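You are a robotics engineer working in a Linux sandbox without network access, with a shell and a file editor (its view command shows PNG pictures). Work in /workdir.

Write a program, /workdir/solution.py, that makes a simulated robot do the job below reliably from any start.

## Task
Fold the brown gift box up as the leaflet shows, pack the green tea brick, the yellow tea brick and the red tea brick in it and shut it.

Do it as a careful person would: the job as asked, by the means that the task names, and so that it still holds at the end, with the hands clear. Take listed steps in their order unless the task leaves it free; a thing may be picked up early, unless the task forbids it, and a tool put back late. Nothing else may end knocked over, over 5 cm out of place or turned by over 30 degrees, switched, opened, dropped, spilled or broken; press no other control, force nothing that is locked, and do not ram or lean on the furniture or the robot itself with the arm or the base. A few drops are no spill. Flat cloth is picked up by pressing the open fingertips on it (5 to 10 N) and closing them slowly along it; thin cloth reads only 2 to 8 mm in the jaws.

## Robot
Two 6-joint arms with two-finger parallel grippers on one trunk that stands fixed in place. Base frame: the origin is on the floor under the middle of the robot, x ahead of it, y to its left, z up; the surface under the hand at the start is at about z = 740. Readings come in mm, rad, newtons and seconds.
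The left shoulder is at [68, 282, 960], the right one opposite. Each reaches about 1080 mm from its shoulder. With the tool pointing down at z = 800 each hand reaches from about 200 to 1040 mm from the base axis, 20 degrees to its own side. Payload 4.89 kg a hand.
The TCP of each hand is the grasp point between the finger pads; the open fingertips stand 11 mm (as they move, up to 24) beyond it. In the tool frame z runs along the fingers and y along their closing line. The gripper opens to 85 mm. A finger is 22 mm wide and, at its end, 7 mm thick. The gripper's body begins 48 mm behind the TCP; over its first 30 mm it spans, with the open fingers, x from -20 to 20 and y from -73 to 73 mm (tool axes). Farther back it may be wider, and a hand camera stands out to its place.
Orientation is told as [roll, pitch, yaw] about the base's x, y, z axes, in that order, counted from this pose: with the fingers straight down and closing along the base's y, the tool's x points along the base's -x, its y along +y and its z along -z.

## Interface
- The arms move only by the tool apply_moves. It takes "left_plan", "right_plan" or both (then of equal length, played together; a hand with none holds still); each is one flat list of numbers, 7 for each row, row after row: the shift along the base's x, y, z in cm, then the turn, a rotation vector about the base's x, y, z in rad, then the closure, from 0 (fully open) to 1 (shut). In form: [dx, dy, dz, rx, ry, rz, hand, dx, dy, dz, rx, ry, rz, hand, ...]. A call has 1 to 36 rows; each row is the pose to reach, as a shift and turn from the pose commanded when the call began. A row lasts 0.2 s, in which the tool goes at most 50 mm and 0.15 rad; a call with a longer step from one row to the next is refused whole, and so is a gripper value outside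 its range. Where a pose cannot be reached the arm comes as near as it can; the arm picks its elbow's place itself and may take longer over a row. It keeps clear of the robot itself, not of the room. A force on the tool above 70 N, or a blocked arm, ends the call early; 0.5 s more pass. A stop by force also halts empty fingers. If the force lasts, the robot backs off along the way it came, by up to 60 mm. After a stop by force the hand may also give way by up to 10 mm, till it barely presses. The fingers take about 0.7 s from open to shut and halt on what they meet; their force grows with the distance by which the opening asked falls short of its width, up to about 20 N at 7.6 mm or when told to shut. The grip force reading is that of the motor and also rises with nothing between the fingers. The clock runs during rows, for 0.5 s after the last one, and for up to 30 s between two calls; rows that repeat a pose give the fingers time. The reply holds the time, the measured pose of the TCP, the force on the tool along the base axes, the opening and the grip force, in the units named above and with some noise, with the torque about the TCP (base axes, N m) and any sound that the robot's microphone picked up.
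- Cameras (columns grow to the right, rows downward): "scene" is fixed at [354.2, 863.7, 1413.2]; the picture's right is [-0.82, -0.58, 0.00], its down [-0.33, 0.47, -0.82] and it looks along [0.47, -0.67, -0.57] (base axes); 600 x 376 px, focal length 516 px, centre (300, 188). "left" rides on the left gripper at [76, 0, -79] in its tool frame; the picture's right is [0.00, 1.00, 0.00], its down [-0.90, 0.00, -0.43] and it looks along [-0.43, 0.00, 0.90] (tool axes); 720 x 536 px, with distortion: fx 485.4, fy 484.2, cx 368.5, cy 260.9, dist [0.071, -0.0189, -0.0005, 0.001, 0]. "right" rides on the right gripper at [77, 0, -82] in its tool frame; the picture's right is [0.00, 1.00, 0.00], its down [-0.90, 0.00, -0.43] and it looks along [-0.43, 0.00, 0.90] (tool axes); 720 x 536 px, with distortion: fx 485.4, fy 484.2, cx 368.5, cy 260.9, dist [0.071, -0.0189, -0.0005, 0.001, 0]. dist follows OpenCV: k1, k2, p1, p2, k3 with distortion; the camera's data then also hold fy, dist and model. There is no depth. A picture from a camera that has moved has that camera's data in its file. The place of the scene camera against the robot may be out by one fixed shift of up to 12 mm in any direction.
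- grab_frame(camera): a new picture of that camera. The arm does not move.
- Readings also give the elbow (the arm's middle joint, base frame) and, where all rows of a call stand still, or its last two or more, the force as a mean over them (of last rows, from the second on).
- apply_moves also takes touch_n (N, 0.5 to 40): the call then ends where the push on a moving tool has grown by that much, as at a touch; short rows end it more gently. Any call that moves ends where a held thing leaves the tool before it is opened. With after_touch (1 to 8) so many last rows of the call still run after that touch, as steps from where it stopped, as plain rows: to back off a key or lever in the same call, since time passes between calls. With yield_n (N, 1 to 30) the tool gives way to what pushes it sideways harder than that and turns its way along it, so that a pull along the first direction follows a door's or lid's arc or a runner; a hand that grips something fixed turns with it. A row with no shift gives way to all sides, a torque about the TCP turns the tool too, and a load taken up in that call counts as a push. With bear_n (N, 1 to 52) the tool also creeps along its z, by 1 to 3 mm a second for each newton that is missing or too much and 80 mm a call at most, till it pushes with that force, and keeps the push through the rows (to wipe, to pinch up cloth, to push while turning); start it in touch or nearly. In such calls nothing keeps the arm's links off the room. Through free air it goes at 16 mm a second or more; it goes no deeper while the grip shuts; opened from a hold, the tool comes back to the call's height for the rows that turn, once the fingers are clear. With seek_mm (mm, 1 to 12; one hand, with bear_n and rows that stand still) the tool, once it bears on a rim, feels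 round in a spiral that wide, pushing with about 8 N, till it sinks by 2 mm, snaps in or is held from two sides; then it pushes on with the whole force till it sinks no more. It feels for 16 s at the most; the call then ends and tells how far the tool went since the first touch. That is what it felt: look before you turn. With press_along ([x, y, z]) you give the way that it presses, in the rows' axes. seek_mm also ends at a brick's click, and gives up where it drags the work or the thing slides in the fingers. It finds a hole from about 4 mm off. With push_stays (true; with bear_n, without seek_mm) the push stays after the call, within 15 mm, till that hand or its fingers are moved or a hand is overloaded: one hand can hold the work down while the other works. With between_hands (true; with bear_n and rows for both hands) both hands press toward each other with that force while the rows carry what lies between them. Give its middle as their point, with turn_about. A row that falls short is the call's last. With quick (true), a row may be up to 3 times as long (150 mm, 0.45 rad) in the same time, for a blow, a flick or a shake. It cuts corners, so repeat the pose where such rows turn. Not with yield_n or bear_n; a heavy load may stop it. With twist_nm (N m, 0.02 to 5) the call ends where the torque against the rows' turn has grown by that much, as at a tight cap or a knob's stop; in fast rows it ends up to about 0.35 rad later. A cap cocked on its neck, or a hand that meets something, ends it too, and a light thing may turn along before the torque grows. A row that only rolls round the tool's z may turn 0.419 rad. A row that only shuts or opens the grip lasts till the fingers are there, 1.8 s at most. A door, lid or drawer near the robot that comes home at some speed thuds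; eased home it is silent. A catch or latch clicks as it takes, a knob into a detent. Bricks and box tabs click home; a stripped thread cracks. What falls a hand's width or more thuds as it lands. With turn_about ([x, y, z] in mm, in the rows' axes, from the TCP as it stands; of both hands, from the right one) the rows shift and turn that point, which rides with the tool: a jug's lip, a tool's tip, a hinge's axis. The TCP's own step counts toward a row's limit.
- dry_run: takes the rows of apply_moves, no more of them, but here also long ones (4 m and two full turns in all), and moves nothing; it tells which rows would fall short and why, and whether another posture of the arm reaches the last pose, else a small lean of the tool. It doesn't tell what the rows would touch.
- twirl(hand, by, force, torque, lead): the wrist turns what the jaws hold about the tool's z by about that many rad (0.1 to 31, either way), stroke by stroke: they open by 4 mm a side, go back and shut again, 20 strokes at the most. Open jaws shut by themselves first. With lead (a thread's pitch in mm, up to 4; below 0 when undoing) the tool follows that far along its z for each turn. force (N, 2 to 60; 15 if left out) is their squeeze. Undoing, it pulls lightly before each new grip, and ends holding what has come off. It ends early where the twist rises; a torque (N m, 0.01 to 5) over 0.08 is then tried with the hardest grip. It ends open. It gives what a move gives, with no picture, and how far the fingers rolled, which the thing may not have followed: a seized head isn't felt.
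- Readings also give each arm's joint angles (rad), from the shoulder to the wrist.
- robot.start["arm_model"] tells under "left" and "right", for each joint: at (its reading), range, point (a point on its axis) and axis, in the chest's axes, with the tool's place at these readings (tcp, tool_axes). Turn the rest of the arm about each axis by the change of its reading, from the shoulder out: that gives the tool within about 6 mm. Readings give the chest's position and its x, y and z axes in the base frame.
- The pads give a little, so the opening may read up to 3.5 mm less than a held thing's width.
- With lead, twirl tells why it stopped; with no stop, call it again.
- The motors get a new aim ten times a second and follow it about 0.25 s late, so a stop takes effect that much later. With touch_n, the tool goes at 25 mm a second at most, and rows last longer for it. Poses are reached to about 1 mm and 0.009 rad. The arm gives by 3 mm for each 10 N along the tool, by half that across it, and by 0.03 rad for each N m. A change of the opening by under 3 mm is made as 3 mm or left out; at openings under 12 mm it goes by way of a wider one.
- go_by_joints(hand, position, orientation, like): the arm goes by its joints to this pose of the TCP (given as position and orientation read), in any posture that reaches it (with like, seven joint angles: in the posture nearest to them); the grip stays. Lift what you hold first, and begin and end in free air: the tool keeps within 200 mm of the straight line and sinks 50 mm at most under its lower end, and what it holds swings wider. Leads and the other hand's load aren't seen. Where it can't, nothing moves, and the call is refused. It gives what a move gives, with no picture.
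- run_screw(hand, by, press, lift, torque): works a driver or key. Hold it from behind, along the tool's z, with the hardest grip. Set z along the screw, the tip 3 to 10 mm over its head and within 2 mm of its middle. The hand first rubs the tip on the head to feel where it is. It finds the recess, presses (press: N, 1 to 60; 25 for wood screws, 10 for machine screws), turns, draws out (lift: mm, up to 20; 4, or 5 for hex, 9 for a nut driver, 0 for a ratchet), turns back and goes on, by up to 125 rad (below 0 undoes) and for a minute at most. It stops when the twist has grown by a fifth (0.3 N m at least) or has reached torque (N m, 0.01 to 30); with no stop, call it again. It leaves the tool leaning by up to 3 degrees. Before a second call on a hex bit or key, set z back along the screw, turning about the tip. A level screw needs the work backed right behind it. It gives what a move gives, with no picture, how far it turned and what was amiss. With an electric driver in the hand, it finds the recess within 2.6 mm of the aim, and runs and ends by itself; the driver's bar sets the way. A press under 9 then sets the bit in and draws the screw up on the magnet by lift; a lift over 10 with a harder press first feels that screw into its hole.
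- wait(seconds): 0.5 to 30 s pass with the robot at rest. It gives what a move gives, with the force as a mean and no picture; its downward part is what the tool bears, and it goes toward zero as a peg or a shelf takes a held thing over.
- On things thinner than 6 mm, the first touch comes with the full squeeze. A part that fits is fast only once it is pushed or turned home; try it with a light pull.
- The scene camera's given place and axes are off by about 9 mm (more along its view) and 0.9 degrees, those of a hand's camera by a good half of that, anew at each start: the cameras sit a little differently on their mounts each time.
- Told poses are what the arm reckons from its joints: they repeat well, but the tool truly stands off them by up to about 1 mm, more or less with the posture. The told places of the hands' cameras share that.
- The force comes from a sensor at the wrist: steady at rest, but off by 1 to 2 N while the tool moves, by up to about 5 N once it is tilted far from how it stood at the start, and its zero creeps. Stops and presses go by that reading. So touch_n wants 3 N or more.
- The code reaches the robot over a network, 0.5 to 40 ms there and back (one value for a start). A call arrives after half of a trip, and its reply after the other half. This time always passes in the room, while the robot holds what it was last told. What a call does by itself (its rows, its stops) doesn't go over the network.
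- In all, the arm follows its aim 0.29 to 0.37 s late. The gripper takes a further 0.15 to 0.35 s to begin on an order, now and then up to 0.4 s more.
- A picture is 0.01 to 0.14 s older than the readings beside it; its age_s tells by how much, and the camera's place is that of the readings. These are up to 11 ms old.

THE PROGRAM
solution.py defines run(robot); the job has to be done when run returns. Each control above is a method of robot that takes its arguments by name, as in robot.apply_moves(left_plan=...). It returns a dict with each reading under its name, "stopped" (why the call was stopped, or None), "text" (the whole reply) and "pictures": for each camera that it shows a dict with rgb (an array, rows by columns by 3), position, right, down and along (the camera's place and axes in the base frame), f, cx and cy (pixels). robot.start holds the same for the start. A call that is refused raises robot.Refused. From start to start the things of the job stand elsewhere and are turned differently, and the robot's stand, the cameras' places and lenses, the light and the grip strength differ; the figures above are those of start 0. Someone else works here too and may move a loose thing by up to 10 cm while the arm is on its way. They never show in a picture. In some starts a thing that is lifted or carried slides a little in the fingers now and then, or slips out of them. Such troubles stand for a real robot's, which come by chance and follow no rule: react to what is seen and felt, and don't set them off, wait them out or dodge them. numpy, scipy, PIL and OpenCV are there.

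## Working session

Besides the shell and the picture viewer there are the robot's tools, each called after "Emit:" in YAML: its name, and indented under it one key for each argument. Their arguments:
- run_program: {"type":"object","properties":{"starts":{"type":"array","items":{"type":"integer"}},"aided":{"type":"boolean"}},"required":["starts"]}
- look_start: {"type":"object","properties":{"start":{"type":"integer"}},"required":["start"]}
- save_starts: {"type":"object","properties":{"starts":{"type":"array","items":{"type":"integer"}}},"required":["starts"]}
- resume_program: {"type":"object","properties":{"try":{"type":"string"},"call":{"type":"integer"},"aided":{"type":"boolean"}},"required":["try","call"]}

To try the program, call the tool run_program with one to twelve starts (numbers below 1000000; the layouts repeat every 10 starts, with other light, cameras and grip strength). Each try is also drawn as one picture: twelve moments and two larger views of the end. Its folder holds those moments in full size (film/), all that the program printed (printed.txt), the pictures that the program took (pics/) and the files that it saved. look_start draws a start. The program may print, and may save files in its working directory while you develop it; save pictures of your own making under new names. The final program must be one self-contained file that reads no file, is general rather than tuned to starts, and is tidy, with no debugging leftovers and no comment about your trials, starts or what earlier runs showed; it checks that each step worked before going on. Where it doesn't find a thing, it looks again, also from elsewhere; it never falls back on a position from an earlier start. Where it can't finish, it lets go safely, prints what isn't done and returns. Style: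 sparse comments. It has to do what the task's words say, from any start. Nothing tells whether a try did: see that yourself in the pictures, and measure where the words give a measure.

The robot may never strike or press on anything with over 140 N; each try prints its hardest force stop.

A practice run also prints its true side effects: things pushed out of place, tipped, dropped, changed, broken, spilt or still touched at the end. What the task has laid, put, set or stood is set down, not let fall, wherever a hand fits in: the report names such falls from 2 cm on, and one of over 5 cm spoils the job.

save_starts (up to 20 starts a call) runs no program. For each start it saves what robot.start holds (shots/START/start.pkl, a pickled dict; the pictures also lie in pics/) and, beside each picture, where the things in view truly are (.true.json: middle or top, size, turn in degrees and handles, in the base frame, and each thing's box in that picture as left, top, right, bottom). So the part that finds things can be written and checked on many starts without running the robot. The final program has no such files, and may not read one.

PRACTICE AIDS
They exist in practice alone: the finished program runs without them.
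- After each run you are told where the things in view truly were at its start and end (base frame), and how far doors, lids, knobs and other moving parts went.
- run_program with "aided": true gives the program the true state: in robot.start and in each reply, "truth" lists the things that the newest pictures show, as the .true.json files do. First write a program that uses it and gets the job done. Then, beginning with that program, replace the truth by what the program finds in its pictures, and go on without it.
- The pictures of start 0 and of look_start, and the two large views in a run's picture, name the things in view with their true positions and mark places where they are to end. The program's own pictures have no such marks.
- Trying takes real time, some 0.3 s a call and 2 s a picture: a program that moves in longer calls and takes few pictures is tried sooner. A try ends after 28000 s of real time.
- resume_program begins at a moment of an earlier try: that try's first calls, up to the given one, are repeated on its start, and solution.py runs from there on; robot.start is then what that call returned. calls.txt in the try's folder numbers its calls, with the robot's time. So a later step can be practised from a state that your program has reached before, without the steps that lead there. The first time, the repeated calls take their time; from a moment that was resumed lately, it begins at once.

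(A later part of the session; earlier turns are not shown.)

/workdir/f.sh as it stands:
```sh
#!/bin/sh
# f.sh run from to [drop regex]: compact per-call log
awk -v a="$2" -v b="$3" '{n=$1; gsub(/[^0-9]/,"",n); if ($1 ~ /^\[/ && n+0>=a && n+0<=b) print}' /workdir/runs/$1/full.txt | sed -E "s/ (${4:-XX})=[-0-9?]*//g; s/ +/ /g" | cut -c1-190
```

Emit:
run_program:
  starts: [31,32,34,35,36,37,38,39,40,43]
  aided: true

```text
start 31: the program ran to its end; ended at 905 s after 309 calls; force stops 0; side effects: none; picture: runs/046_start31/film.png
truly, at the start (base frame, mm): brown gift box middle [766.0, -71.0, 741.0], turned -62.0 degrees; tea brick middle [890.0, -291.0, 749.0], turned 43.0 degrees; brown gift box inside top [768.0, -70.0, 743.0], turned -62.0 degrees; tea brick middle [1066.0, -199.0, 749.0], turned -117.0 degrees; tea brick middle [855.0, 220.0, 749.0], turned 92.0 degrees; brown gift box left back ear middle [791.0, 66.0, 741.0], turned to 0.0 degrees (shut 90.0, open 0.0); brown gift box left side middle [715.0, 26.0, 741.0], turned to 0.0 degrees (shut 90.0, open 0.0); brown gift box inner wall middle [644.0, -135.0, 741.0], turned to -0.0 degrees (shut 90.0, open 0.0); brown gift box left lid wing middle [871.0, 97.0, 741.0], turned to 0.0 degrees (shut 90.0, open 0.0); brown gift box wall top middle [667.0, -124.0, 741.0], turned to -0.0 degrees (shut 90.0, open 0.0); brown gift box right front ear middle [739.0, -209.0, 741.0], turned to -0.0 degrees (shut 90.0, open 0.0); brown gift box left front ear middle [636.0, -16.0, 741.0], turned to -0.0 degrees (shut 90.0, open 0.0); brown gift box front wall middle [690.0, -111.0, 741.0], turned to -0.0 degrees (shut 90.0, open 0.0); brown gift box back wall middle [843.0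, -30.0, 741.0], turned to -0.0 degrees (shut 90.0, open 0.0); brown gift box right side middle [817.0, -167.0, 741.0], turned to 0.0 degrees (shut 90.0, open 0.0); brown gift box lid middle [915.0, 8.0, 741.0], turned to -0.0 degrees (shut 90.0, open 0.0)
truly, at the end (base frame, mm): brown gift box middle [731.0, 2.0, 741.0], turned -180.0 degrees; brown gift box right back ear middle [670.0, -59.0, 764.0], turned to 89.3 degrees (shut 90.0, open 0.0); brown gift box right front ear middle [673.0, 63.0, 764.0], turned to 89.6 degrees (shut 90.0, open 0.0); brown gift box right lid wing middle [649.0, -2.0, 770.0], turned to 88.8 degrees (shut 90.0, open 0.0); brown gift box right side middle [645.0, 2.0, 764.0], turned to 89.3 degrees (shut 90.0, open 0.0); brown gift box wall top middle [731.0, 63.0, 787.0], turned to 82.3 degrees (shut 90.0, open 0.0); brown gift box lid flap middle [731.0, 55.0, 769.0], turned to 87.0 degrees (shut 90.0, open 0.0); brown gift box lid middle [731.0, -5.0, 787.0], turned to 92.5 degrees (shut 90.0, open 0.0); brown gift box front wall middle [731.0, 67.0, 764.0], turned to 89.4 degrees (shut 90.0, open 0.0); brown gift box back wall middle [731.0, -63.0, 764.0], turned to 87.1 degrees (shut 90.0, open 0.0); brown gift box inner wall middle [731.0, 60.0, 765.0], turned to 96.7 degrees (shut 90.0, open 0.0); brown gift box left side middle [818.0, 3.0, 764.0], turned to 89.3 degrees (shut 90.0, open 0.0)
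truly, parts that move: brown gift box left back ear turns from 90 (shut) to 0 (open) degrees: 0 at the start, -31.9 to 146.8 on the way, 89.3 at the end; brown gift box left side turns from 90 (shut) to 0 (open) degrees: 0 at the start, 0 to 147.4 on the way, 89.3 at the end; brown gift box inner wall turns from 90 (shut) to 0 (open) degrees: -0 at the start, -0 to 109.9 on the way, 96.7 at the end; brown gift box left lid wing turns from 90 (shut) to 0 (open) degrees: 0 at the start, 0 to 152.3 on the way, 89.9 at the end; brown gift box wall top turns from 90 (shut) to 0 (open) degrees: -0 at the start, -0 to 90.7 on the way, 82.3 at the end; brown gift box right front ear turns from 90 (shut) to 0 (open) degrees: -0 at the start, -42.8 to 139.4 on the way, 89.6 at the end; brown gift box left front ear turns from 90 (shut) to 0 (open) degrees: -0 at the start, -32 to 139.6 on the way, 89.6 at the end; brown gift box front wall turns from 90 (shut) to 0 (open) degrees: -0 at the start, -0.1 to 91.8 on the way, 89.4 at the end

start 32: the program ran to its end; ended at 990 s after 343 calls; force stops 0; side effects: none; picture: runs/046_start32/film.png
truly, at the start (base frame, mm): brown gift box middle [828.0, 2.0, 741.0], turned 4.0 degrees; tea brick middle [796.0, -297.0, 749.0], turned -111.0 degrees; brown gift box inside top [828.0, 3.0, 743.0], turned 4.0 degrees; tea brick middle [626.0, -77.0, 749.0], turned 127.0 degrees; tea brick middle [840.0, 342.0, 749.0], turned -61.0 degrees; brown gift box lid flap middle [809.0, 246.0, 741.0], turned to 0.0 degrees (shut 90.0, open 0.0); brown gift box left lid wing middle [716.0, 164.0, 741.0], turned to 0.0 degrees (shut 90.0, open 0.0); brown gift box lid middle [815.0, 169.0, 741.0], turned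 to -0.0 degrees (shut 90.0, open 0.0); brown gift box left back ear middle [713.0, 79.0, 741.0], turned to 0.0 degrees (shut 90.0, open 0.0); brown gift box right lid wing middle [913.0, 180.0, 741.0], turned to 0.0 degrees (shut 90.0, open 0.0); brown gift box back wall middle [821.0, 88.0, 741.0], turned to -0.0 degrees (shut 90.0, open 0.0); brown gift box left front ear middle [726.0, -96.0, 741.0], turned to -0.0 degrees (shut 90.0, open 0.0); brown gift box left side middle [719.0, -7.0, 741.0], turned to 0.0 degrees (shut 90.0, open 0.0); brown gift box right back ear middle [930.0, 96.0, 741.0], turned to 0.0 degrees (shut 90.0, open 0.0); brown gift box inner wall middle [838.0, -136.0, 741.0], turned to 0.0 degrees (shut 90.0, open 0.0); brown gift box wall top middle [836.0, -111.0, 741.0], turned to -0.0 degrees (shut 90.0, open 0.0)
truly, at the end (base frame, mm): brown gift box middle [682.0, 1.0, 741.0], turned -180.0 degrees; brown gift box right back ear middle [621.0, -60.0, 764.0], turned to 89.4 degrees (shut 90.0, open 0.0); brown gift box right front ear middle [624.0, 62.0, 764.0], turned to 89.6 degrees (shut 90.0, open 0.0); brown gift box right lid wing middle [600.0, -3.0, 770.0], turned to 89.3 degrees (shut 90.0, open 0.0); brown gift box wall top middle [682.0, 62.0, 787.0], turned to 84.6 degrees (shut 90.0, open 0.0); brown gift box right side middle [596.0, 1.0, 764.0], turned to 90.3 degrees (shut 90.0, open 0.0); brown gift box lid middle [682.0, -6.0, 787.0], turned to 92.6 degrees (shut 90.0, open 0.0); brown gift box lid flap middle [682.0, 54.0, 769.0], turned to 86.9 degrees (shut 90.0, open 0.0); brown gift box back wall middle [682.0, -64.0, 764.0], turned to 87.1 degrees (shut 90.0, open 0.0); brown gift box front wall middle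 [682.0, 66.0, 764.0], turned to 89.4 degrees (shut 90.0, open 0.0); brown gift box inner wall middle [682.0, 58.0, 765.0], turned to 94.4 degrees (shut 90.0, open 0.0); brown gift box left side middle [769.0, 1.0, 764.0], turned to 89.9 degrees (shut 90.0, open 0.0)
truly, parts that move: brown gift box lid flap turns from 90 (shut) to 0 (open) degrees: 0 at the start, 0 to 104.2 on the way, 86.9 at the end; brown gift box left lid wing turns from 90 (shut) to 0 (open) degrees: 0 at the start, 0 to 152.6 on the way, 90.3 at the end; brown gift box lid turns from 90 (shut) to 0 (open) degrees: -0 at the start, -1.2 to 92.6 on the way, 92.6 at the end; brown gift box left back ear turns from 90 (shut) to 0 (open) degrees: 0 at the start, -43.3 to 148.4 on the way, 89.3 at the end; brown gift box right lid wing turns from 90 (shut) to 0 (open) degrees: 0 at the start, 0 to 150.6 on the way, 89.3 at the end; brown gift box back wall turns from 90 (shut) to 0 (open) degrees: -0 at the start, -0.4 to 90.6 on the way, 87.1 at the end; brown gift box left front ear turns from 90 (shut) to 0 (open) degrees: -0 at the start, -43.4 to 142.3 on the way, 89.6 at the end; brown gift box left side turns from 90 (shut) to 0 (open) degrees: 0 at the start, 0 to 150.1 on the way, 89.9 at the end

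start 34: the program ran to its end; ended at 916 s after 301 calls; force stops 0; side effects: none; picture: runs/046_start34/film.png
truly, at the start (base frame, mm): brown gift box middle [773.0, 18.0, 741.0], turned -108.0 degrees; tea brick middle [724.0, -216.0, 749.0], turned 74.0 degrees; brown gift box inside top [775.0, 17.0, 743.0], turned -108.0 degrees; tea brick middle [841.0, -227.0, 749.0], turned -44.0 degrees; tea brick middle [848.0, 279.0, 749.0], turned 22.0 degrees; brown gift box left front ear middle [721.0, 149.0, 741.0], turned to -0.0 degrees (shut 90.0, open 0.0); brown gift box left side middle [806.0, 122.0, 741.0], turned to 0.0 degrees (shut 90.0, open 0.0); brown gift box inner wall middle [641.0, 59.0, 741.0], turned to -0.0 degrees (shut 90.0, open 0.0); brown gift box wall top middle [666.0, 52.0, 741.0], turned to -0.0 degrees (shut 90.0, open 0.0); brown gift box front wall middle [690.0, 44.0, 741.0], turned to -0.0 degrees (shut 90.0, open 0.0); brown gift box left back ear middle [888.0, 96.0, 741.0], turned to 0.0 degrees (shut 90.0, open 0.0); brown gift box back wall middle [856.0, -8.0, 741.0], turned to -0.0 degrees (shut 90.0, open 0.0); brown gift box right side middle [740.0, -86.0, 741.0], turned to 0.0 degrees (shut 90.0, open 0.0); brown gift box right front ear middle [655.0, -59.0, 741.0], turned to -0.0 degrees (shut 90.0, open 0.0); brown gift box right back ear middle [822.0, -112.0, 741.0], turned to 0.0 degrees (shut 90.0, open 0.0); brown gift box left lid wing middle [966.0, 60.0, 741.0], turned to 0.0 degrees (shut 90.0, open 0.0)
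truly, at the end (base frame, mm): brown gift box middle [731.0, 4.0, 741.0], turned -180.0 degrees; brown gift box right front ear middle [672.0, 65.0, 764.0], turned to 89.6 degrees (shut 90.0, open 0.0); brown gift box right back ear middle [670.0, -57.0, 764.0], turned to 89.4 degrees (shut 90.0, open 0.0); brown gift box right lid wing middle [649.0, -1.0, 770.0], turned to 89.9 degrees (shut 90.0, open 0.0); brown gift box right side middle [644.0, 4.0, 764.0], turned to 89.9 degrees (shut 90.0, open 0.0); brown gift box wall top middle [730.0, 65.0, 787.0], turned to 86.1 degrees (shut 90.0, open 0.0); brown gift box lid flap middle [730.0, 57.0, 769.0], turned to 86.8 degrees (shut 90.0, open 0.0); brown gift box front wall middle [730.0, 69.0, 764.0], turned to 89.3 degrees (shut 90.0, open 0.0); brown gift box inner wall middle [730.0, 61.0, 765.0], turned to 93.0 degrees (shut 90.0, open 0.0); brown gift box lid middle [731.0, -3.0, 787.0], turned to 92.6 degrees (shut 90.0, open 0.0); brown gift box back wall middle [731.0, -61.0, 764.0], turned to 87.1 degrees (shut 90.0, open 0.0); brown gift box left side middle [817.0, 5.0, 764.0], turned to 89.9 degrees (shut 90.0, open 0.0)
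truly, parts that move: brown gift box left front ear turns from 90 (shut) to 0 (open) degrees: -0 at the start, -43.8 to 140.7 on the way, 89.6 at the end; brown gift box left side turns from 90 (shut) to 0 (open) degrees: 0 at the start, 0 to 150.2 on the way, 89.9 at the end; brown gift box inner wall turns from 90 (shut) to 0 (open) degrees: -0 at the start, -0 to 102.2 on the way, 93 at the end; brown gift box wall top turns from 90 (shut) to 0 (open) degrees: -0 at the start, -0 to 98 on the way, 86.1 at the end; brown gift box front wall turns from 90 (shut) to 0 (open) degrees: -0 at the start, -0.1 to 92 on the way, 89.3 at the end; brown gift box left back ear turns from 90 (shut) to 0 (open) degrees: 0 at the start, -43.8 to 147.4 on the way, 89.4 at the end; brown gift box back wall turns from 90 (shut) to 0 (open) degrees: -0 at the start, -0.4 to 90.6 on the way, 87.1 at the end; brown gift box right side turns from 90 (shut) to 0 (open) degrees: 0 at the start, 0 to 148.6 on the way, 89.9 at the end

start 35: the program ran to its end; ended at 909 s after 301 calls; force stops 0; side effects: none; picture: runs/046_start35/film.png
truly, at the start (base frame, mm): brown gift box middle [783.0, 4.0, 741.0], turned -89.0 degrees; tea brick middle [670.0, -258.0, 749.0], turned 114.0 degrees; brown gift box inside top [785.0, 4.0, 743.0], turned -89.0 degrees; tea brick middle [838.0, -243.0, 749.0], turned 85.0 degrees; tea brick middle [839.0, 238.0, 749.0], turned -21.0 degrees; brown gift box left front ear middle [692.0, 111.0, 741.0], turned to -0.0 degrees (shut 90.0, open 0.0); brown gift box right front ear middle [696.0, -107.0, 741.0], turned to -0.0 degrees (shut 90.0, open 0.0); brown gift box left side middle [781.0, 113.0, 741.0], turned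 to 0.0 degrees (shut 90.0, open 0.0); brown gift box inner wall middle [645.0, 1.0, 741.0], turned to 0.0 degrees (shut 90.0, open 0.0); brown gift box wall top middle [670.0, 2.0, 741.0], turned to -0.0 degrees (shut 90.0, open 0.0); brown gift box front wall middle [696.0, 2.0, 741.0], turned to -0.0 degrees (shut 90.0, open 0.0); brown gift box right side middle [785.0, -105.0, 741.0], turned to 0.0 degrees (shut 90.0, open 0.0)
truly, at the end (base frame, mm): brown gift box middle [681.0, 3.0, 741.0], turned 180.0 degrees; brown gift box inside top [681.0, 2.0, 743.0], turned 180.0 degrees; brown gift box right back ear middle [620.0, -57.0, 764.0], turned to 89.4 degrees (shut 90.0, open 0.0); brown gift box right front ear middle [623.0, 64.0, 764.0], turned to 89.6 degrees (shut 90.0, open 0.0); brown gift box right lid wing middle [599.0, -1.0, 770.0], turned to 89.5 degrees (shut 90.0, open 0.0); brown gift box right side middle [594.0, 4.0, 764.0], turned to 90.0 degrees (shut 90.0, open 0.0); brown gift box wall top middle [681.0, 64.0, 787.0], turned to 84.9 degrees (shut 90.0, open 0.0); brown gift box lid flap middle [681.0, 56.0, 769.0], turned to 86.8 degrees (shut 90.0, open 0.0); brown gift box lid middle [681.0, -4.0, 787.0], turned to 92.6 degrees (shut 90.0, open 0.0); brown gift box front wall middle [681.0, 68.0, 764.0], turned to 89.4 degrees (shut 90.0, open 0.0); brown gift box back wall middle [681.0, -62.0, 764.0], turned to 87.1 degrees (shut 90.0, open 0.0); brown gift box inner wall middle [681.0, 61.0, 765.0], turned to 94.2 degrees (shut 90.0, open 0.0); brown gift box left side middle [767.0, 3.0, 764.0], turned to 89.9 degrees (shut 90.0, open 0.0)
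truly, parts that move: brown gift box left front ear turns from 90 (shut) to 0 (open) degrees: -0 at the start, -38.9 to 141.4 on the way, 89.6 at the end; brown gift box right front ear turns from 90 (shut) to 0 (open) degrees: -0 at the start, -47.3 to 140.8 on the way, 89.6 at the end; brown gift box left side turns from 90 (shut) to 0 (open) degrees: 0 at the start, 0 to 149 on the way, 89.9 at the end; brown gift box inner wall turns from 90 (shut) to 0 (open) degrees: 0 at the start, 0 to 108.6 on the way, 94.2 at the end; brown gift box wall top turns from 90 (shut) to 0 (open) degrees: -0 at the start, -0 to 98.5 on the way, 84.9 at the end; brown gift box front wall turns from 90 (shut) to 0 (open) degrees: -0 at the start, -0.1 to 91.9 on the way, 89.4 at the end; brown gift box right side turns from 90 (shut) to 0 (open) degrees: 0 at the start, 0 to 151.1 on the way, 90 at the end; brown gift box left back ear turns from 90 (shut) to 0 (open) degrees: 0 at the start, -38.9 to 148.2 on the way, 89.3 at the end

start 36: the program ran to its end; ended at 412 s after 251 calls; force stops 0; side effects: none; picture: runs/046_start36/film.png
truly, at the start (base frame, mm): brown gift box middle [846.0, 55.0, 741.0], turned 59.0 degrees; tea brick middle [735.0, -181.0, 749.0], turned -124.0 degrees; brown gift box inside top [845.0, 56.0, 743.0], turned 59.0 degrees; tea brick middle [932.0, -279.0, 749.0], turned 35.0 degrees; tea brick middle [912.0, 314.0, 749.0], turned 12.0 degrees; brown gift box right lid wing middle [752.0, 229.0, 741.0], turned to 0.0 degrees (shut 90.0, open 0.0); brown gift box lid flap middle [637.0, 183.0, 741.0], turned to -0.0 degrees (shut 90.0, open 0.0); brown gift box lid middle [703.0, 143.0, 741.0], turned to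 -0.0 degrees (shut 90.0, open 0.0); brown gift box right back ear middle [829.0, 193.0, 741.0], turned to 0.0 degrees (shut 90.0, open 0.0); brown gift box back wall middle [772.0, 101.0, 741.0], turned to -0.0 degrees (shut 90.0, open 0.0); brown gift box right side middle [903.0, 149.0, 741.0], turned to -0.0 degrees (shut 90.0, open 0.0); brown gift box left lid wing middle [649.0, 60.0, 741.0], turned to 0.0 degrees (shut 90.0, open 0.0); brown gift box left side middle [789.0, -38.0, 741.0], turned to 0.0 degrees (shut 90.0, open 0.0); brown gift box left back ear middle [716.0, 7.0, 741.0], turned to 0.0 degrees (shut 90.0, open 0.0); brown gift box left front ear middle [865.0, -84.0, 741.0], turned to -0.0 degrees (shut 90.0, open 0.0); brown gift box right front ear middle [979.0, 102.0, 741.0], turned to -0.0 degrees (shut 90.0, open 0.0)
truly, at the end (base frame, mm): brown gift box middle [846.0, 55.0, 741.0], turned 59.0 degrees; tea brick middle [805.0, -372.0, 749.0], turned -124.0 degrees; brown gift box inside top [845.0, 56.0, 743.0], turned 59.0 degrees; tea brick middle [945.0, -371.0, 749.0], turned 39.0 degrees; tea brick middle [912.0, 314.0, 749.0], turned 12.0 degrees; brown gift box lid flap middle [637.0, 183.0, 741.0], turned to -0.0 degrees (shut 90.0, open 0.0); brown gift box right lid wing middle [752.0, 229.0, 741.0], turned to 0.0 degrees (shut 90.0, open 0.0); brown gift box inner wall middle [964.0, -17.0, 741.0], turned to -0.0 degrees (shut 90.0, open 0.0); brown gift box left side middle [789.0, -38.0, 741.0], turned to 0.0 degrees (shut 90.0, open 0.0); brown gift box wall top middle [942.0, -3.0, 741.0], turned to -0.0 degrees (shut 90.0, open 0.0); brown gift box front wall middle [920.0, 10.0, 741.0], turned to -0.0 degrees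 (shut 90.0, open 0.0); brown gift box lid middle [703.0, 143.0, 741.0], turned to -0.0 degrees (shut 90.0, open 0.0); brown gift box right back ear middle [829.0, 193.0, 741.0], turned to 0.0 degrees (shut 90.0, open 0.0); brown gift box left lid wing middle [649.0, 60.0, 741.0], turned to 0.0 degrees (shut 90.0, open 0.0); brown gift box back wall middle [772.0, 101.0, 741.0], turned to -0.0 degrees (shut 90.0, open 0.0)
truly, parts that move: brown gift box right lid wing turns from 90 (shut) to 0 (open) degrees: 0 at the start, 0 to 0 on the way, 0 at the end; brown gift box lid flap turns from 90 (shut) to 0 (open) degrees: -0 at the start, -0 to -0 on the way, -0 at the end; brown gift box lid turns from 90 (shut) to 0 (open) degrees: -0 at the start, -0 to -0 on the way, -0 at the end; brown gift box right back ear turns from 90 (shut) to 0 (open) degrees: 0 at the start, 0 to 0 on the way, 0 at the end; brown gift box back wall turns from 90 (shut) to 0 (open) degrees: -0 at the start, -0 to -0 on the way, -0 at the end; brown gift box right side turns from 90 (shut) to 0 (open) degrees: -0 at the start, -0 to -0 on the way, -0 at the end; brown gift box left lid wing turns from 90 (shut) to 0 (open) degrees: 0 at the start, 0 to 0 on the way, 0 at the end; brown gift box left side turns from 90 (shut) to 0 (open) degrees: 0 at the start, 0 to 0 on the way, 0 at the end

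start 37: the program ran to its end; ended at 877 s after 288 calls; force stops 0; side effects: none; picture: runs/046_start37/film.png
truly, at the start (base frame, mm): brown gift box middle [774.0, 102.0, 741.0], turned -159.0 degrees; tea brick middle [736.0, -190.0, 749.0], turned 12.0 degrees; brown gift box inside top [775.0, 101.0, 743.0], turned -159.0 degrees; tea brick middle [811.0, -279.0, 749.0], turned 98.0 degrees; tea brick middle [908.0, 383.0, 749.0], turned 78.0 degrees; brown gift box inner wall middle [725.0, 231.0, 741.0], turned to 0.0 degrees (shut 90.0, open 0.0); brown gift box wall top middle [734.0, 208.0, 741.0], turned to -0.0 degrees (shut 90.0, open 0.0); brown gift box right front ear middle [641.0, 147.0, 741.0], turned to -0.0 degrees (shut 90.0, open 0.0); brown gift box right lid wing middle [742.0, -93.0, 741.0], turned to 0.0 degrees (shut 90.0, open 0.0); brown gift box front wall middle [744.0, 183.0, 741.0], turned to -0.0 degrees (shut 90.0, open 0.0); brown gift box right back ear middle [703.0, -17.0, 741.0], turned to 0.0 degrees (shut 90.0, open 0.0); brown gift box lid flap middle [861.0, -127.0, 741.0], turned to 0.0 degrees (shut 90.0, open 0.0); brown gift box left front ear middle [845.0, 224.0, 741.0], turned to -0.0 degrees (shut 90.0, open 0.0); brown gift box right side middle [672.0, 64.0, 741.0], turned to 0.0 degrees (shut 90.0, open 0.0); brown gift box lid middle [833.0, -55.0, 741.0], turned to -0.0 degrees (shut 90.0, open 0.0); brown gift box back wall middle [805.0, 21.0, 741.0], turned to -0.0 degrees (shut 90.0, open 0.0)
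truly, at the end (base frame, mm): brown gift box middle [680.0, 4.0, 741.0], turned -180.0 degrees; brown gift box inside top [680.0, 2.0, 743.0], turned -180.0 degrees; brown gift box right front ear middle [621.0, 65.0, 764.0], turned to 89.6 degrees (shut 90.0, open 0.0); brown gift box right back ear middle [619.0, -57.0, 764.0], turned to 89.4 degrees (shut 90.0, open 0.0); brown gift box right lid wing middle [598.0, -1.0, 769.0], turned to 91.3 degrees (shut 90.0, open 0.0); brown gift box wall top middle [679.0, 65.0, 787.0], turned to 85.1 degrees (shut 90.0, open 0.0); brown gift box right side middle [593.0, 4.0, 764.0], turned to 89.9 degrees (shut 90.0, open 0.0); brown gift box lid flap middle [680.0, 57.0, 767.0], turned to 86.2 degrees (shut 90.0, open 0.0); brown gift box front wall middle [679.0, 68.0, 764.0], turned to 89.4 degrees (shut 90.0, open 0.0); brown gift box inner wall middle [679.0, 61.0, 765.0], turned to 94.0 degrees (shut 90.0, open 0.0); brown gift box lid middle [680.0, -3.0, 786.0], turned to 93.3 degrees (shut 90.0, open 0.0); brown gift box back wall middle [680.0, -61.0, 764.0], turned to 87.2 degrees (shut 90.0, open 0.0); brown gift box left side middle [766.0, 4.0, 764.0], turned to 89.9 degrees (shut 90.0, open 0.0)
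truly, parts that move: brown gift box inner wall turns from 90 (shut) to 0 (open) degrees: 0 at the start, 0 to 109 on the way, 94 at the end; brown gift box wall top turns from 90 (shut) to 0 (open) degrees: -0 at the start, -0 to 98.3 on the way, 85.1 at the end; brown gift box right front ear turns from 90 (shut) to 0 (open) degrees: -0 at the start, -43.9 to 140.9 on the way, 89.6 at the end; brown gift box right lid wing turns from 90 (shut) to 0 (open) degrees: 0 at the start, 0 to 153.9 on the way, 91.3 at the end; brown gift box front wall turns from 90 (shut) to 0 (open) degrees: -0 at the start, -0.1 to 91.6 on the way, 89.4 at the end; brown gift box right back ear turns from 90 (shut) to 0 (open) degrees: 0 at the start, -43.8 to 148.6 on the way, 89.4 at the end; brown gift box lid flap turns from 90 (shut) to 0 (open) degrees: 0 at the start, 0 to 109.6 on the way, 86.2 at the end; brown gift box left front ear turns from 90 (shut) to 0 (open) degrees: -0 at the start, -44.5 to 141 on the way, 89.6 at the end

start 38: the program ran to its end; ended at 922 s after 301 calls; force stops 0; side effects: none; picture: runs/046_start38/film.png
truly, at the start (base frame, mm): brown gift box middle [764.0, 79.0, 741.0], turned -50.0 degrees; tea brick middle [852.0, -215.0, 749.0], turned -41.0 degrees; brown gift box inside top [766.0, 80.0, 743.0], turned -50.0 degrees; tea brick middle [933.0, -74.0, 749.0], turned -119.0 degrees; tea brick middle [755.0, 339.0, 749.0], turned 171.0 degrees; brown gift box left side middle [694.0, 162.0, 741.0], turned to 0.0 degrees (shut 90.0, open 0.0); brown gift box left back ear middle [760.0, 218.0, 741.0], turned to 0.0 degrees (shut 90.0, open 0.0); brown gift box left front ear middle [626.0, 105.0, 741.0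], turned to -0.0 degrees (shut 90.0, open 0.0); brown gift box left lid wing middle [831.0, 265.0, 741.0], turned to 0.0 degrees (shut 90.0, open 0.0); brown gift box back wall middle [831.0, 135.0, 741.0], turned to -0.0 degrees (shut 90.0, open 0.0); brown gift box front wall middle [698.0, 23.0, 741.0], turned to -0.0 degrees (shut 90.0, open 0.0); brown gift box wall top middle [678.0, 6.0, 741.0], turned to -0.0 degrees (shut 90.0, open 0.0); brown gift box lid middle [893.0, 188.0, 741.0], turned to -0.0 degrees (shut 90.0, open 0.0); brown gift box inner wall middle [659.0, -10.0, 741.0], turned to 0.0 degrees (shut 90.0, open 0.0); brown gift box lid flap middle [952.0, 237.0, 741.0], turned to 0.0 degrees (shut 90.0, open 0.0); brown gift box right side middle [835.0, -4.0, 741.0], turned to 0.0 degrees (shut 90.0, open 0.0)
truly, at the end (base frame, mm): brown gift box middle [680.0, 3.0, 741.0], turned 180.0 degrees; brown gift box right back ear middle [618.0, -58.0, 764.0], turned to 89.4 degrees (shut 90.0, open 0.0); brown gift box right front ear middle [622.0, 64.0, 764.0], turned to 89.6 degrees (shut 90.0, open 0.0); brown gift box right lid wing middle [597.0, -1.0, 770.0], turned to 87.7 degrees (shut 90.0, open 0.0); brown gift box right side middle [593.0, 3.0, 764.0], turned to 89.9 degrees (shut 90.0, open 0.0); brown gift box wall top middle [680.0, 64.0, 787.0], turned to 84.2 degrees (shut 90.0, open 0.0); brown gift box lid flap middle [680.0, 56.0, 769.0], turned to 86.9 degrees (shut 90.0, open 0.0); brown gift box lid middle [680.0, -4.0, 787.0], turned to 92.6 degrees (shut 90.0, open 0.0); brown gift box front wall middle [680.0, 67.0, 764.0], turned to 89.4 degrees (shut 90.0, open 0.0); brown gift box back wall middle [679.0, -62.0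, 764.0], turned to 87.1 degrees (shut 90.0, open 0.0); brown gift box inner wall middle [680.0, 60.0, 765.0], turned to 94.8 degrees (shut 90.0, open 0.0); brown gift box left side middle [766.0, 2.0, 764.0], turned to 89.9 degrees (shut 90.0, open 0.0)
truly, parts that move: brown gift box left side turns from 90 (shut) to 0 (open) degrees: 0 at the start, 0 to 149.4 on the way, 89.9 at the end; brown gift box left back ear turns from 90 (shut) to 0 (open) degrees: 0 at the start, -40.5 to 147.4 on the way, 89.3 at the end; brown gift box left front ear turns from 90 (shut) to 0 (open) degrees: -0 at the start, -40.6 to 140.5 on the way, 89.6 at the end; brown gift box left lid wing turns from 90 (shut) to 0 (open) degrees: 0 at the start, 0 to 150.7 on the way, 89 at the end; brown gift box back wall turns from 90 (shut) to 0 (open) degrees: -0 at the start, -0.4 to 90.6 on the way, 87.1 at the end; brown gift box front wall turns from 90 (shut) to 0 (open) degrees: -0 at the start, -0.1 to 91.8 on the way, 89.4 at the end; brown gift box wall top turns from 90 (shut) to 0 (open) degrees: -0 at the start, -0 to 98.1 on the way, 84.2 at the end; brown gift box lid turns from 90 (shut) to 0 (open) degrees: -0 at the start, -1.3 to 92.6 on the way, 92.6 at the end

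start 39: the program ran to its end; ended at 893 s after 290 calls; force stops 0; side effects: none; picture: runs/046_start39/film.png
truly, at the start (base frame, mm): brown gift box middle [735.0, 63.0, 741.0], turned -81.0 degrees; tea brick middle [749.0, -157.0, 749.0], turned -157.0 degrees; brown gift box inside top [737.0, 64.0, 743.0], turned -81.0 degrees; tea brick middle [831.0, -337.0, 749.0], turned -20.0 degrees; tea brick middle [761.0, 317.0, 749.0], turned 127.0 degrees; brown gift box left front ear middle [630.0, 157.0, 741.0], turned to -0.0 degrees (shut 90.0, open 0.0); brown gift box inner wall middle [599.0, 41.0, 741.0], turned to -0.0 degrees (shut 90.0, open 0.0); brown gift box wall top middle [624.0, 46.0, 741.0], turned to -0.0 degrees (shut 90.0, open 0.0); brown gift box left side middle [718.0, 171.0, 741.0], turned to 0.0 degrees (shut 90.0, open 0.0); brown gift box front wall middle [650.0, 50.0, 741.0], turned to -0.0 degrees (shut 90.0, open 0.0); brown gift box right front ear middle [665.0, -58.0, 741.0], turned to -0.0 degrees (shut 90.0, open 0.0); brown gift box left back ear middle [803.0, 185.0, 741.0], turned to 0.0 degrees (shut 90.0, open 0.0); brown gift box right side middle [753.0, -44.0, 741.0], turned to 0.0 degrees (shut 90.0, open 0.0); brown gift box back wall middle [821.0, 77.0, 741.0], turned to -0.0 degrees (shut 90.0, open 0.0); brown gift box right back ear middle [838.0, -31.0, 741.0], turned to 0.0 degrees (shut 90.0, open 0.0); brown gift box left lid wing middle [889.0, 188.0, 741.0], turned to 0.0 degrees (shut 90.0, open 0.0)
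truly, at the end (base frame, mm): brown gift box middle [681.0, 3.0, 741.0], turned -180.0 degrees; brown gift box right front ear middle [623.0, 64.0, 764.0], turned to 89.6 degrees (shut 90.0, open 0.0); brown gift box right back ear middle [620.0, -58.0, 764.0], turned to 89.4 degrees (shut 90.0, open 0.0); brown gift box right lid wing middle [599.0, -1.0, 770.0], turned to 90.1 degrees (shut 90.0, open 0.0); brown gift box right side middle [595.0, 3.0, 764.0], turned to 89.9 degrees (shut 90.0, open 0.0); brown gift box wall top middle [681.0, 65.0, 787.0], turned to 85.4 degrees (shut 90.0, open 0.0); brown gift box lid flap middle [681.0, 56.0, 769.0], turned to 86.8 degrees (shut 90.0, open 0.0); brown gift box front wall middle [681.0, 68.0, 764.0], turned to 89.4 degrees (shut 90.0, open 0.0); brown gift box lid middle [681.0, -4.0, 787.0], turned to 92.7 degrees (shut 90.0, open 0.0); brown gift box inner wall middle [681.0, 61.0, 765.0], turned to 93.6 degrees (shut 90.0, open 0.0); brown gift box back wall middle [681.0, -62.0, 764.0], turned to 87.1 degrees (shut 90.0, open 0.0); brown gift box left side middle [768.0, 4.0, 764.0], turned to 90.3 degrees (shut 90.0, open 0.0)
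truly, parts that move: brown gift box left front ear turns from 90 (shut) to 0 (open) degrees: -0 at the start, -50.8 to 141.6 on the way, 89.6 at the end; brown gift box inner wall turns from 90 (shut) to 0 (open) degrees: -0 at the start, -0 to 108.9 on the way, 93.6 at the end; brown gift box wall top turns from 90 (shut) to 0 (open) degrees: -0 at the start, -0 to 98.3 on the way, 85.4 at the end; brown gift box left side turns from 90 (shut) to 0 (open) degrees: 0 at the start, 0 to 152.1 on the way, 90.3 at the end; brown gift box front wall turns from 90 (shut) to 0 (open) degrees: -0 at the start, -0 to 91.6 on the way, 89.4 at the end; brown gift box right front ear turns from 90 (shut) to 0 (open) degrees: -0 at the start, -44.5 to 139.8 on the way, 89.6 at the end; brown gift box left back ear turns from 90 (shut) to 0 (open) degrees: 0 at the start, -50.8 to 148.2 on the way, 89.4 at the end; brown gift box right side turns from 90 (shut) to 0 (open) degrees: 0 at the start, 0 to 150.4 on the way, 89.9 at the end

start 40: the program ran to its end; ended at 918 s after 307 calls; force stops 0; side effects: none; picture: runs/046_start40/film.png
truly, at the start (base frame, mm): brown gift box middle [776.0, 100.0, 741.0], turned -113.0 degrees; tea brick middle [710.0, -158.0, 749.0], turned -48.0 degrees; brown gift box inside top [778.0, 99.0, 743.0], turned -113.0 degrees; tea brick middle [834.0, -204.0, 749.0], turned 38.0 degrees; tea brick middle [638.0, 356.0, 749.0], turned 41.0 degrees; brown gift box left front ear middle [737.0, 235.0, 741.0], turned to -0.0 degrees (shut 90.0, open 0.0); brown gift box left side middle [819.0, 200.0, 741.0], turned to 0.0 degrees (shut 90.0, open 0.0); brown gift box inner wall middle [649.0, 154.0, 741.0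], turned to 0.0 degrees (shut 90.0, open 0.0); brown gift box wall top middle [673.0, 144.0, 741.0], turned to -0.0 degrees (shut 90.0, open 0.0); brown gift box front wall middle [696.0, 134.0, 741.0], turned to -0.0 degrees (shut 90.0, open 0.0); brown gift box right back ear middle [813.0, -34.0, 741.0], turned to 0.0 degrees (shut 90.0, open 0.0); brown gift box right side middle [733.0, 0.0, 741.0], turned to 0.0 degrees (shut 90.0, open 0.0); brown gift box left back ear middle [898.0, 166.0, 741.0], turned to 0.0 degrees (shut 90.0, open 0.0); brown gift box right lid wing middle [895.0, -58.0, 741.0], turned to 0.0 degrees (shut 90.0, open 0.0); brown gift box right front ear middle [651.0, 35.0, 741.0], turned to -0.0 degrees (shut 90.0, open 0.0); brown gift box back wall middle [856.0, 66.0, 741.0], turned to -0.0 degrees (shut 90.0, open 0.0)
truly, at the end (base frame, mm): brown gift box middle [682.0, 4.0, 741.0], turned 180.0 degrees; brown gift box inside top [682.0, 2.0, 743.0], turned 180.0 degrees; brown gift box right front ear middle [624.0, 65.0, 764.0], turned to 89.6 degrees (shut 90.0, open 0.0); brown gift box right back ear middle [621.0, -57.0, 764.0], turned to 89.4 degrees (shut 90.0, open 0.0); brown gift box right lid wing middle [600.0, -1.0, 770.0], turned to 88.9 degrees (shut 90.0, open 0.0); brown gift box right side middle [595.0, 4.0, 764.0], turned to 90.0 degrees (shut 90.0, open 0.0); brown gift box wall top middle [682.0, 65.0, 787.0], turned to 86.2 degrees (shut 90.0, open 0.0); brown gift box lid flap middle [682.0, 56.0, 769.0], turned to 86.8 degrees (shut 90.0, open 0.0); brown gift box front wall middle [682.0, 68.0, 764.0], turned to 89.4 degrees (shut 90.0, open 0.0); brown gift box lid middle [682.0, -3.0, 787.0],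 turned to 92.6 degrees (shut 90.0, open 0.0); brown gift box inner wall middle [682.0, 61.0, 765.0], turned to 92.9 degrees (shut 90.0, open 0.0); brown gift box back wall middle [682.0, -61.0, 764.0], turned to 87.1 degrees (shut 90.0, open 0.0); brown gift box left side middle [768.0, 4.0, 764.0], turned to 90.0 degrees (shut 90.0, open 0.0)
truly, parts that move: brown gift box left front ear turns from 90 (shut) to 0 (open) degrees: -0 at the start, -44.3 to 140.4 on the way, 89.6 at the end; brown gift box left side turns from 90 (shut) to 0 (open) degrees: 0 at the start, 0 to 150.3 on the way, 90 at the end; brown gift box inner wall turns from 90 (shut) to 0 (open) degrees: 0 at the start, 0 to 108.1 on the way, 92.9 at the end; brown gift box wall top turns from 90 (shut) to 0 (open) degrees: -0 at the start, -0 to 98.3 on the way, 86.2 at the end; brown gift box front wall turns from 90 (shut) to 0 (open) degrees: -0 at the start, -0.1 to 91.7 on the way, 89.4 at the end; brown gift box right back ear turns from 90 (shut) to 0 (open) degrees: 0 at the start, -43.4 to 149.4 on the way, 89.4 at the end; brown gift box right side turns from 90 (shut) to 0 (open) degrees: 0 at the start, 0 to 150.1 on the way, 90 at the end; brown gift box left back ear turns from 90 (shut) to 0 (open) degrees: 0 at the start, -44.3 to 147.3 on the way, 89.4 at the end

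start 43: the program ran to its end; ended at 885 s after 290 calls; force stops 0; side effects: none; picture: runs/046_start43/film.png
truly, at the start (base frame, mm): brown gift box middle [765.0, -35.0, 741.0], turned -103.0 degrees; tea brick middle [724.0, -254.0, 749.0], turned 126.0 degrees; brown gift box inside top [767.0, -35.0, 743.0], turned -103.0 degrees; tea brick middle [1018.0, -207.0, 749.0], turned -94.0 degrees; tea brick middle [838.0, 320.0, 749.0], turned 35.0 degrees; brown gift box left front ear middle [702.0, 91.0, 741.0], turned to -0.0 degrees (shut 90.0, open 0.0); brown gift box inner wall middle [631.0, -4.0, 741.0], turned to -0.0 degrees (shut 90.0, open 0.0); brown gift box wall top middle [655.0, -10.0, 741.0], turned to -0.0 degrees (shut 90.0, open 0.0); brown gift box front wall middle [681.0, -16.0, 741.0], turned to -0.0 degrees (shut 90.0, open 0.0); brown gift box right front ear middle [654.0, -121.0, 741.0], turned to -0.0 degrees (shut 90.0, open 0.0); brown gift box left side middle [789.0, 72.0, 741.0], turned to 0.0 degrees (shut 90.0, open 0.0); brown gift box right side middle [741.0, -141.0, 741.0], turned to 0.0 degrees (shut 90.0, open 0.0)
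truly, at the end (base frame, mm): brown gift box middle [732.0, 4.0, 741.0], turned 180.0 degrees; brown gift box right front ear middle [674.0, 65.0, 764.0], turned to 89.6 degrees (shut 90.0, open 0.0); brown gift box right back ear middle [670.0, -57.0, 764.0], turned to 89.4 degrees (shut 90.0, open 0.0); brown gift box right lid wing middle [649.0, 0.0, 770.0], turned to 88.8 degrees (shut 90.0, open 0.0); brown gift box wall top middle [732.0, 65.0, 787.0], turned to 86.1 degrees (shut 90.0, open 0.0); brown gift box right side middle [645.0, 4.0, 764.0], turned to 89.9 degrees (shut 90.0, open 0.0); brown gift box lid flap middle [732.0, 57.0, 769.0], turned to 86.8 degrees (shut 90.0, open 0.0); brown gift box front wall middle [732.0, 68.0, 764.0], turned to 89.3 degrees (shut 90.0, open 0.0); brown gift box lid middle [732.0, -3.0, 787.0], turned to 92.6 degrees (shut 90.0, open 0.0); brown gift box inner wall middle [732.0, 61.0, 765.0], turned to 93.0 degrees (shut 90.0, open 0.0); brown gift box back wall middle [732.0, -61.0, 764.0], turned to 87.1 degrees (shut 90.0, open 0.0); brown gift box left side middle [818.0, 4.0, 764.0], turned to 89.7 degrees (shut 90.0, open 0.0)
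truly, parts that move: brown gift box left front ear turns from 90 (shut) to 0 (open) degrees: -0 at the start, -33.4 to 141.1 on the way, 89.6 at the end; brown gift box inner wall turns from 90 (shut) to 0 (open) degrees: -0 at the start, -0 to 100.4 on the way, 93 at the end; brown gift box wall top turns from 90 (shut) to 0 (open) degrees: -0 at the start, -0 to 97 on the way, 86.1 at the end; brown gift box front wall turns from 90 (shut) to 0 (open) degrees: -0 at the start, -0.1 to 92.1 on the way, 89.3 at the end; brown gift box right front ear turns from 90 (shut) to 0 (open) degrees: -0 at the start, -40.6 to 140.3 on the way, 89.6 at the end; brown gift box left side turns from 90 (shut) to 0 (open) degrees: 0 at the start, 0 to 147.7 on the way, 89.7 at the end; brown gift box right side turns from 90 (shut) to 0 (open) degrees: 0 at the start, 0 to 149.4 on the way, 89.9 at the end; brown gift box right back ear turns from 90 (shut) to 0 (open) degrees: 0 at the start, -40.6 to 147.4 on the way, 89.4 at the end
```

```bash
cd /workdir; for d in runs/046_*; do echo "## $d"; grep -E "STOP|TEXT|FAILED|END|MOVED|DROP|>rake|>recover" $d/log.txt | grep -v click | cut -c1-140; done;  sh f.sh 046_start36 30 90 '[A-Z]+' | cut -c1-130
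```

```text
## runs/046_start31
  [279] STOP stopped in row 17 (left hand): the force on the tool changed by as much as was asked; the commanded pose now l
  [293] STOP stopped in row 6 (right hand): the held thing left the tool; the commanded pose is now the measured one
END 309 1028s BW=87 FW=89 IW=97 LBE=89? LFE=90 LW=90? LS=89? LID=92 FL=87 RBE=89 RFE=90 RW=89 RS=89 WT=82
## runs/046_start32
  [52] STOP stopped in row 6 (right hand): the held thing left the tool; the commanded pose is now the measured one
  [52] >recover right
  [273] STOP stopped in row 20 (right hand): the held thing left the tool; the commanded pose is now the measured one
  [273] >recover right
END 343 1049s BW=87 FW=89 IW=94 LBE=89? LFE=90 LW=90? LS=90? LID=93 FL=87 RBE=89 RFE=90 RW=89 RS=90 WT=85
## runs/046_start34
END 301 1072s BW=87 FW=89 IW=93 LBE=89? LFE=90 LW=89? LS=90? LID=93 FL=87 RBE=89 RFE=90 RW=90 RS=90 WT=86
## runs/046_start35
  [32] STOP stopped in row 8 (right hand): the held thing left the tool; the commanded pose is now the measured one
  [32] >recover right
END 301 1033s BW=87 FW=89 IW=94 LBE=89? LFE=90 LW=90? LS=90? LID=93 FL=87 RBE=89 RFE=90 RW=90 RS=90 WT=85
## runs/046_start36
FAILED 251 Trouble('the bricks could not be moved out of the way') clear_bricks:940 < run:1530
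## runs/046_start37
END 288 970s BW=87 FW=89 IW=94 LBE=89 LFE=90 LW=88? LS=90? LID=93 FL=86 RBE=89 RFE=90 RW=91 RS=90 WT=85
## runs/046_start38
END 301 1056s BW=87 FW=89 IW=95 LBE=89? LFE=90 LW=89? LS=90? LID=93 FL=87 RBE=89 RFE=90 RW=88 RS=90 WT=84
## runs/046_start39
END 290 968s BW=87 FW=89 IW=94 LBE=89? LFE=90 LW=88? LS=90? LID=93 FL=87 RBE=89 RFE=90 RW=90 RS=90 WT=85
## runs/046_start40
END 307 1049s BW=87 FW=89 IW=93 LBE=89 LFE=90 LW=88? LS=90? LID=93 FL=87 RBE=89 RFE=90 RW=89 RS=90 WT=86
## runs/046_start43
END 290 956s BW=87 FW=89 IW=93 LBE=89? LFE=90 LW=90? LS=90? LID=93 FL=87 RBE=89 RFE=90 RW=89 RS=90 WT=86
[30] r:[-27 261 7] F[ 0.2 -0.3 0.2] w80.0 box[0 0] 1 
[31] r:[-27 261 9] F[ 0.4 -0.5 -0.4] w55.9 box[0 0] 1 
 [31] >park right
[32] r:[-186 385 37] F[ 0. -0.8 0. ] w55.9 box[0 0] 1 
[33] r:[-186 385 8] F[-0.2 0.2 0.1] w55.9 box[0 0] 1 
[34] r:[-186 385 6] F[-0.7 0.3 0.3] w76.0 box[0 0] 1 
[35] r:[-186 385 69] F[-0.4 -0.8 -0.1] w76.0 box[0 0] 1 
[36] l:[ 390 -165 260] F[0.1 0.1 0.4] r:[-247 241 126] F[-0.1 -0.2 0.1] w63.1 box[0 0] 1 
 [37] bricks z18 yellow[ 931. -280.1 35.4 0. ] err[-1. -1.1 0.4] 
[38] r:[-247 241 39] F[-0.9 -0.5 0.7] w63.1 box[0 0] 1 
 [39] bricks z18 yellow[ 948.5 -350.8 40.1 0. ] err[-1.5 0.2 0.1] 
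 [39] >spot yellow [ 931. -280.1]
[40] l:[ 390 -165 260] F[ 0.1 -0.2 0.1] box[0 0] 1 
[41] r:[-237 247 187] F[-0.9 0.6 0.4] box[0 0] 1 
 [42] bricks z18 yellow[ 948.2 -350.9 40.1 0. ] err[-1.8 0.1 0.1] 
[43] l:[ 390 -165 260] F[-0.2 -0.4 0.1] r:[-299 292 127] F[-0.4 -0.1 0.3] w64.8 box[0 0] 1 
 [44] bricks z18 yellow[ 948.8 -351.2 40.2 0. ] err[-1.2 -0.2 0.2] 
[45] r:[-300 292 39] F[-1. 0.5 0.3] w64.8 box[0 0] 1 
 [46] bricks z18 yellow[ 949. -351.2 40.1 0. ] err[-1. -0.2 0.1] 
[47] r:[-300 292 33] F[-0.3 -0.2 0.6] w64.8 box[0 0] 1 
[48] r:[-300 292 7] F[-0.9 0.1 0.8] w64.8 box[0 0] 1 
[49] r:[-300 292 8] F[-0.6 0.4 0.1] w40.0 box[0 0] 1 
 [49] >park right
[50] r:[-306 312 36] F[-0.4 -0.7 0.1] w40.0 box[0 0] 1 
[51] r:[-306 312 7] F[ 0.1 -0. 0.3] w40.0 box[0 0] 1 
[52] r:[-306 312 6] F[-0.7 0. 1.5] w60.0 box[0 0] 1 
[53] r:[-306 312 70] F[-0.4 -0.3 0.1] w60.0 box[0 0] 1 
[54] l:[ 390 -165 260] F[-0.3 -0.2 0.3] r:[-305 312 127] F[-1.1 0. 0.6] w63.6 box[0 0] 1 
 [55] bricks z18 yellow[ 943.7 -371.3 39.9 0. ] err[-1.3 -0.3 -0.1] 
[56] r:[-306 312 39] F[ 0.9 -0.6 1.1] w63.6 box[0 0] 1 
 [57] bricks z18 yellow[ 943.6 -371.7 40. 0. ] err[-1.4 -0.7 0. ] 
[58] r:[-306 313 33] F[-0.2 -0.5 0.2] w63.6 box[0 0] 1 
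[59] r:[-306 312 7] F[-0.2 0.2 0.9] w63.6 box[0 0] 1 
[60] r:[-306 312 7] F[-0.4 -0.3 -0.2] w40.0 box[0 0] 1 
 [60] >park right
[61] r:[-306 312 36] F[0.8 0.5 0.4] w40.0 box[0 0] 1 
[62] r:[-305 312 7] F[0. 0.1 0.4] w40.0 box[0 0] 1 
[63] r:[-305 312 7] F[-0.1 0. 0.7] w60.0 box[0 0] 1 
[64] r:[-305 312 70] F[-0.7 0.5 -0.1] w60.0 box[0 0] 1 
[65] l:[ 391 -165 260] F[-0.1 -0.2 -0.1] r:[-305 312 127] F[0.2 0.4 0.3] w64.0 box[0 0] 1 
 [66] bricks z18 yellow[ 944.1 -370.9 40.3 0. ] err[-0.9 -0.9 0.3] 
[67] r:[-306 312 39] F[-0.8 -0.2 0.4] w64.0 box[0 0] 1 
 [68] bricks z18 yellow[ 944.2 -370.9 40.2 0. ] err[-0.8 -0.9 0.2] 
[69] r:[-306 311 33] F[-0.7 -0.2 0.4] w64.0 box[0 0] 1 
[70] r:[-306 312 7] F[-0.3 0.2 0.1] w64.0 box[0 0] 1 
[71] r:[-306 311 8] F[-0.8 0.2 0.5] w40.0 box[0 0] 1 
 [71] >park right
[72] r:[-306 311 36] F[ 0.4 0.6 -0.4] w40.0 box[0 0] 1 
[73] r:[-306 312 8] F[-0.8 -0.2 0.3] w40.0 box[0 0] 1 
[74] r:[-306 312 6] F[0. 0.1 0.6] w60.0 box[0 0] 1 
[75] r:[-305 312 70] F[-0.2 0.3 0. ] w60.0 box[0 0] 1 
[76] l:[ 390 -165 260] F[-0.1 -0.2 0. ] r:[-305 312 127] F[ 0.2 -0.1 0.5] w64.0 box[0 0] 1 
 [77] bricks z18 yellow[ 944.2 -371.2 40. 0. ] err[-0.8 -0.2 0. ] 
[78] r:[-306 311 39] F[-0.2 0.1 0.8] w64.0 box[0 0] 1 
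 [79] bricks z18 yellow[ 944. -371.3 39.9 0. ] err[-1. -0.3 -0.1] 
[80] r:[-307 312 33] F[-0.7 0. 0.5] w64.0 box[0 0] 1 
[81] r:[-306 311 7] F[-0.1 0.3 1. ] w64.0 box[0 0] 1 
[82] r:[-306 311 7] F[-0.5 0. 0. ] w40.0 box[0 0] 1 
 [82] >park right
[83] r:[-306 312 36] F[ 0.3 0.1 -1. ] w40.0 box[0 0] 1 
[84] r:[-306 312 7] F[-0.7 0. 0.2] w40.0 box[0 0] 1 
[85] r:[-306 311 7] F[ 0.1 -0.2 0.5] w60.0 box[0 0] 1 
[86] r:[-305 312 70] F[-0.7 -0.6 -0.3] w60.0 box[0 0] 1 
[87] l:[ 390 -165 260] F[-0.4 -0.3 -0.1] r:[-306 312 127] F[-0.2 0.3 0.9] w64.0 box[0 0] 1 
 [88] bricks z18 yellow[ 943.7 -371.5 40.2 0. ] err[-1.3 -0.5 0.2] 
[89] r:[-306 312 39] F[-0.1 0.6 0.3] w64.0 box[0 0] 1 
 [90] bricks z18 yellow[ 943.8 -371.8 40. 0. ] err[-1.2 -0.8 0. ] 
```

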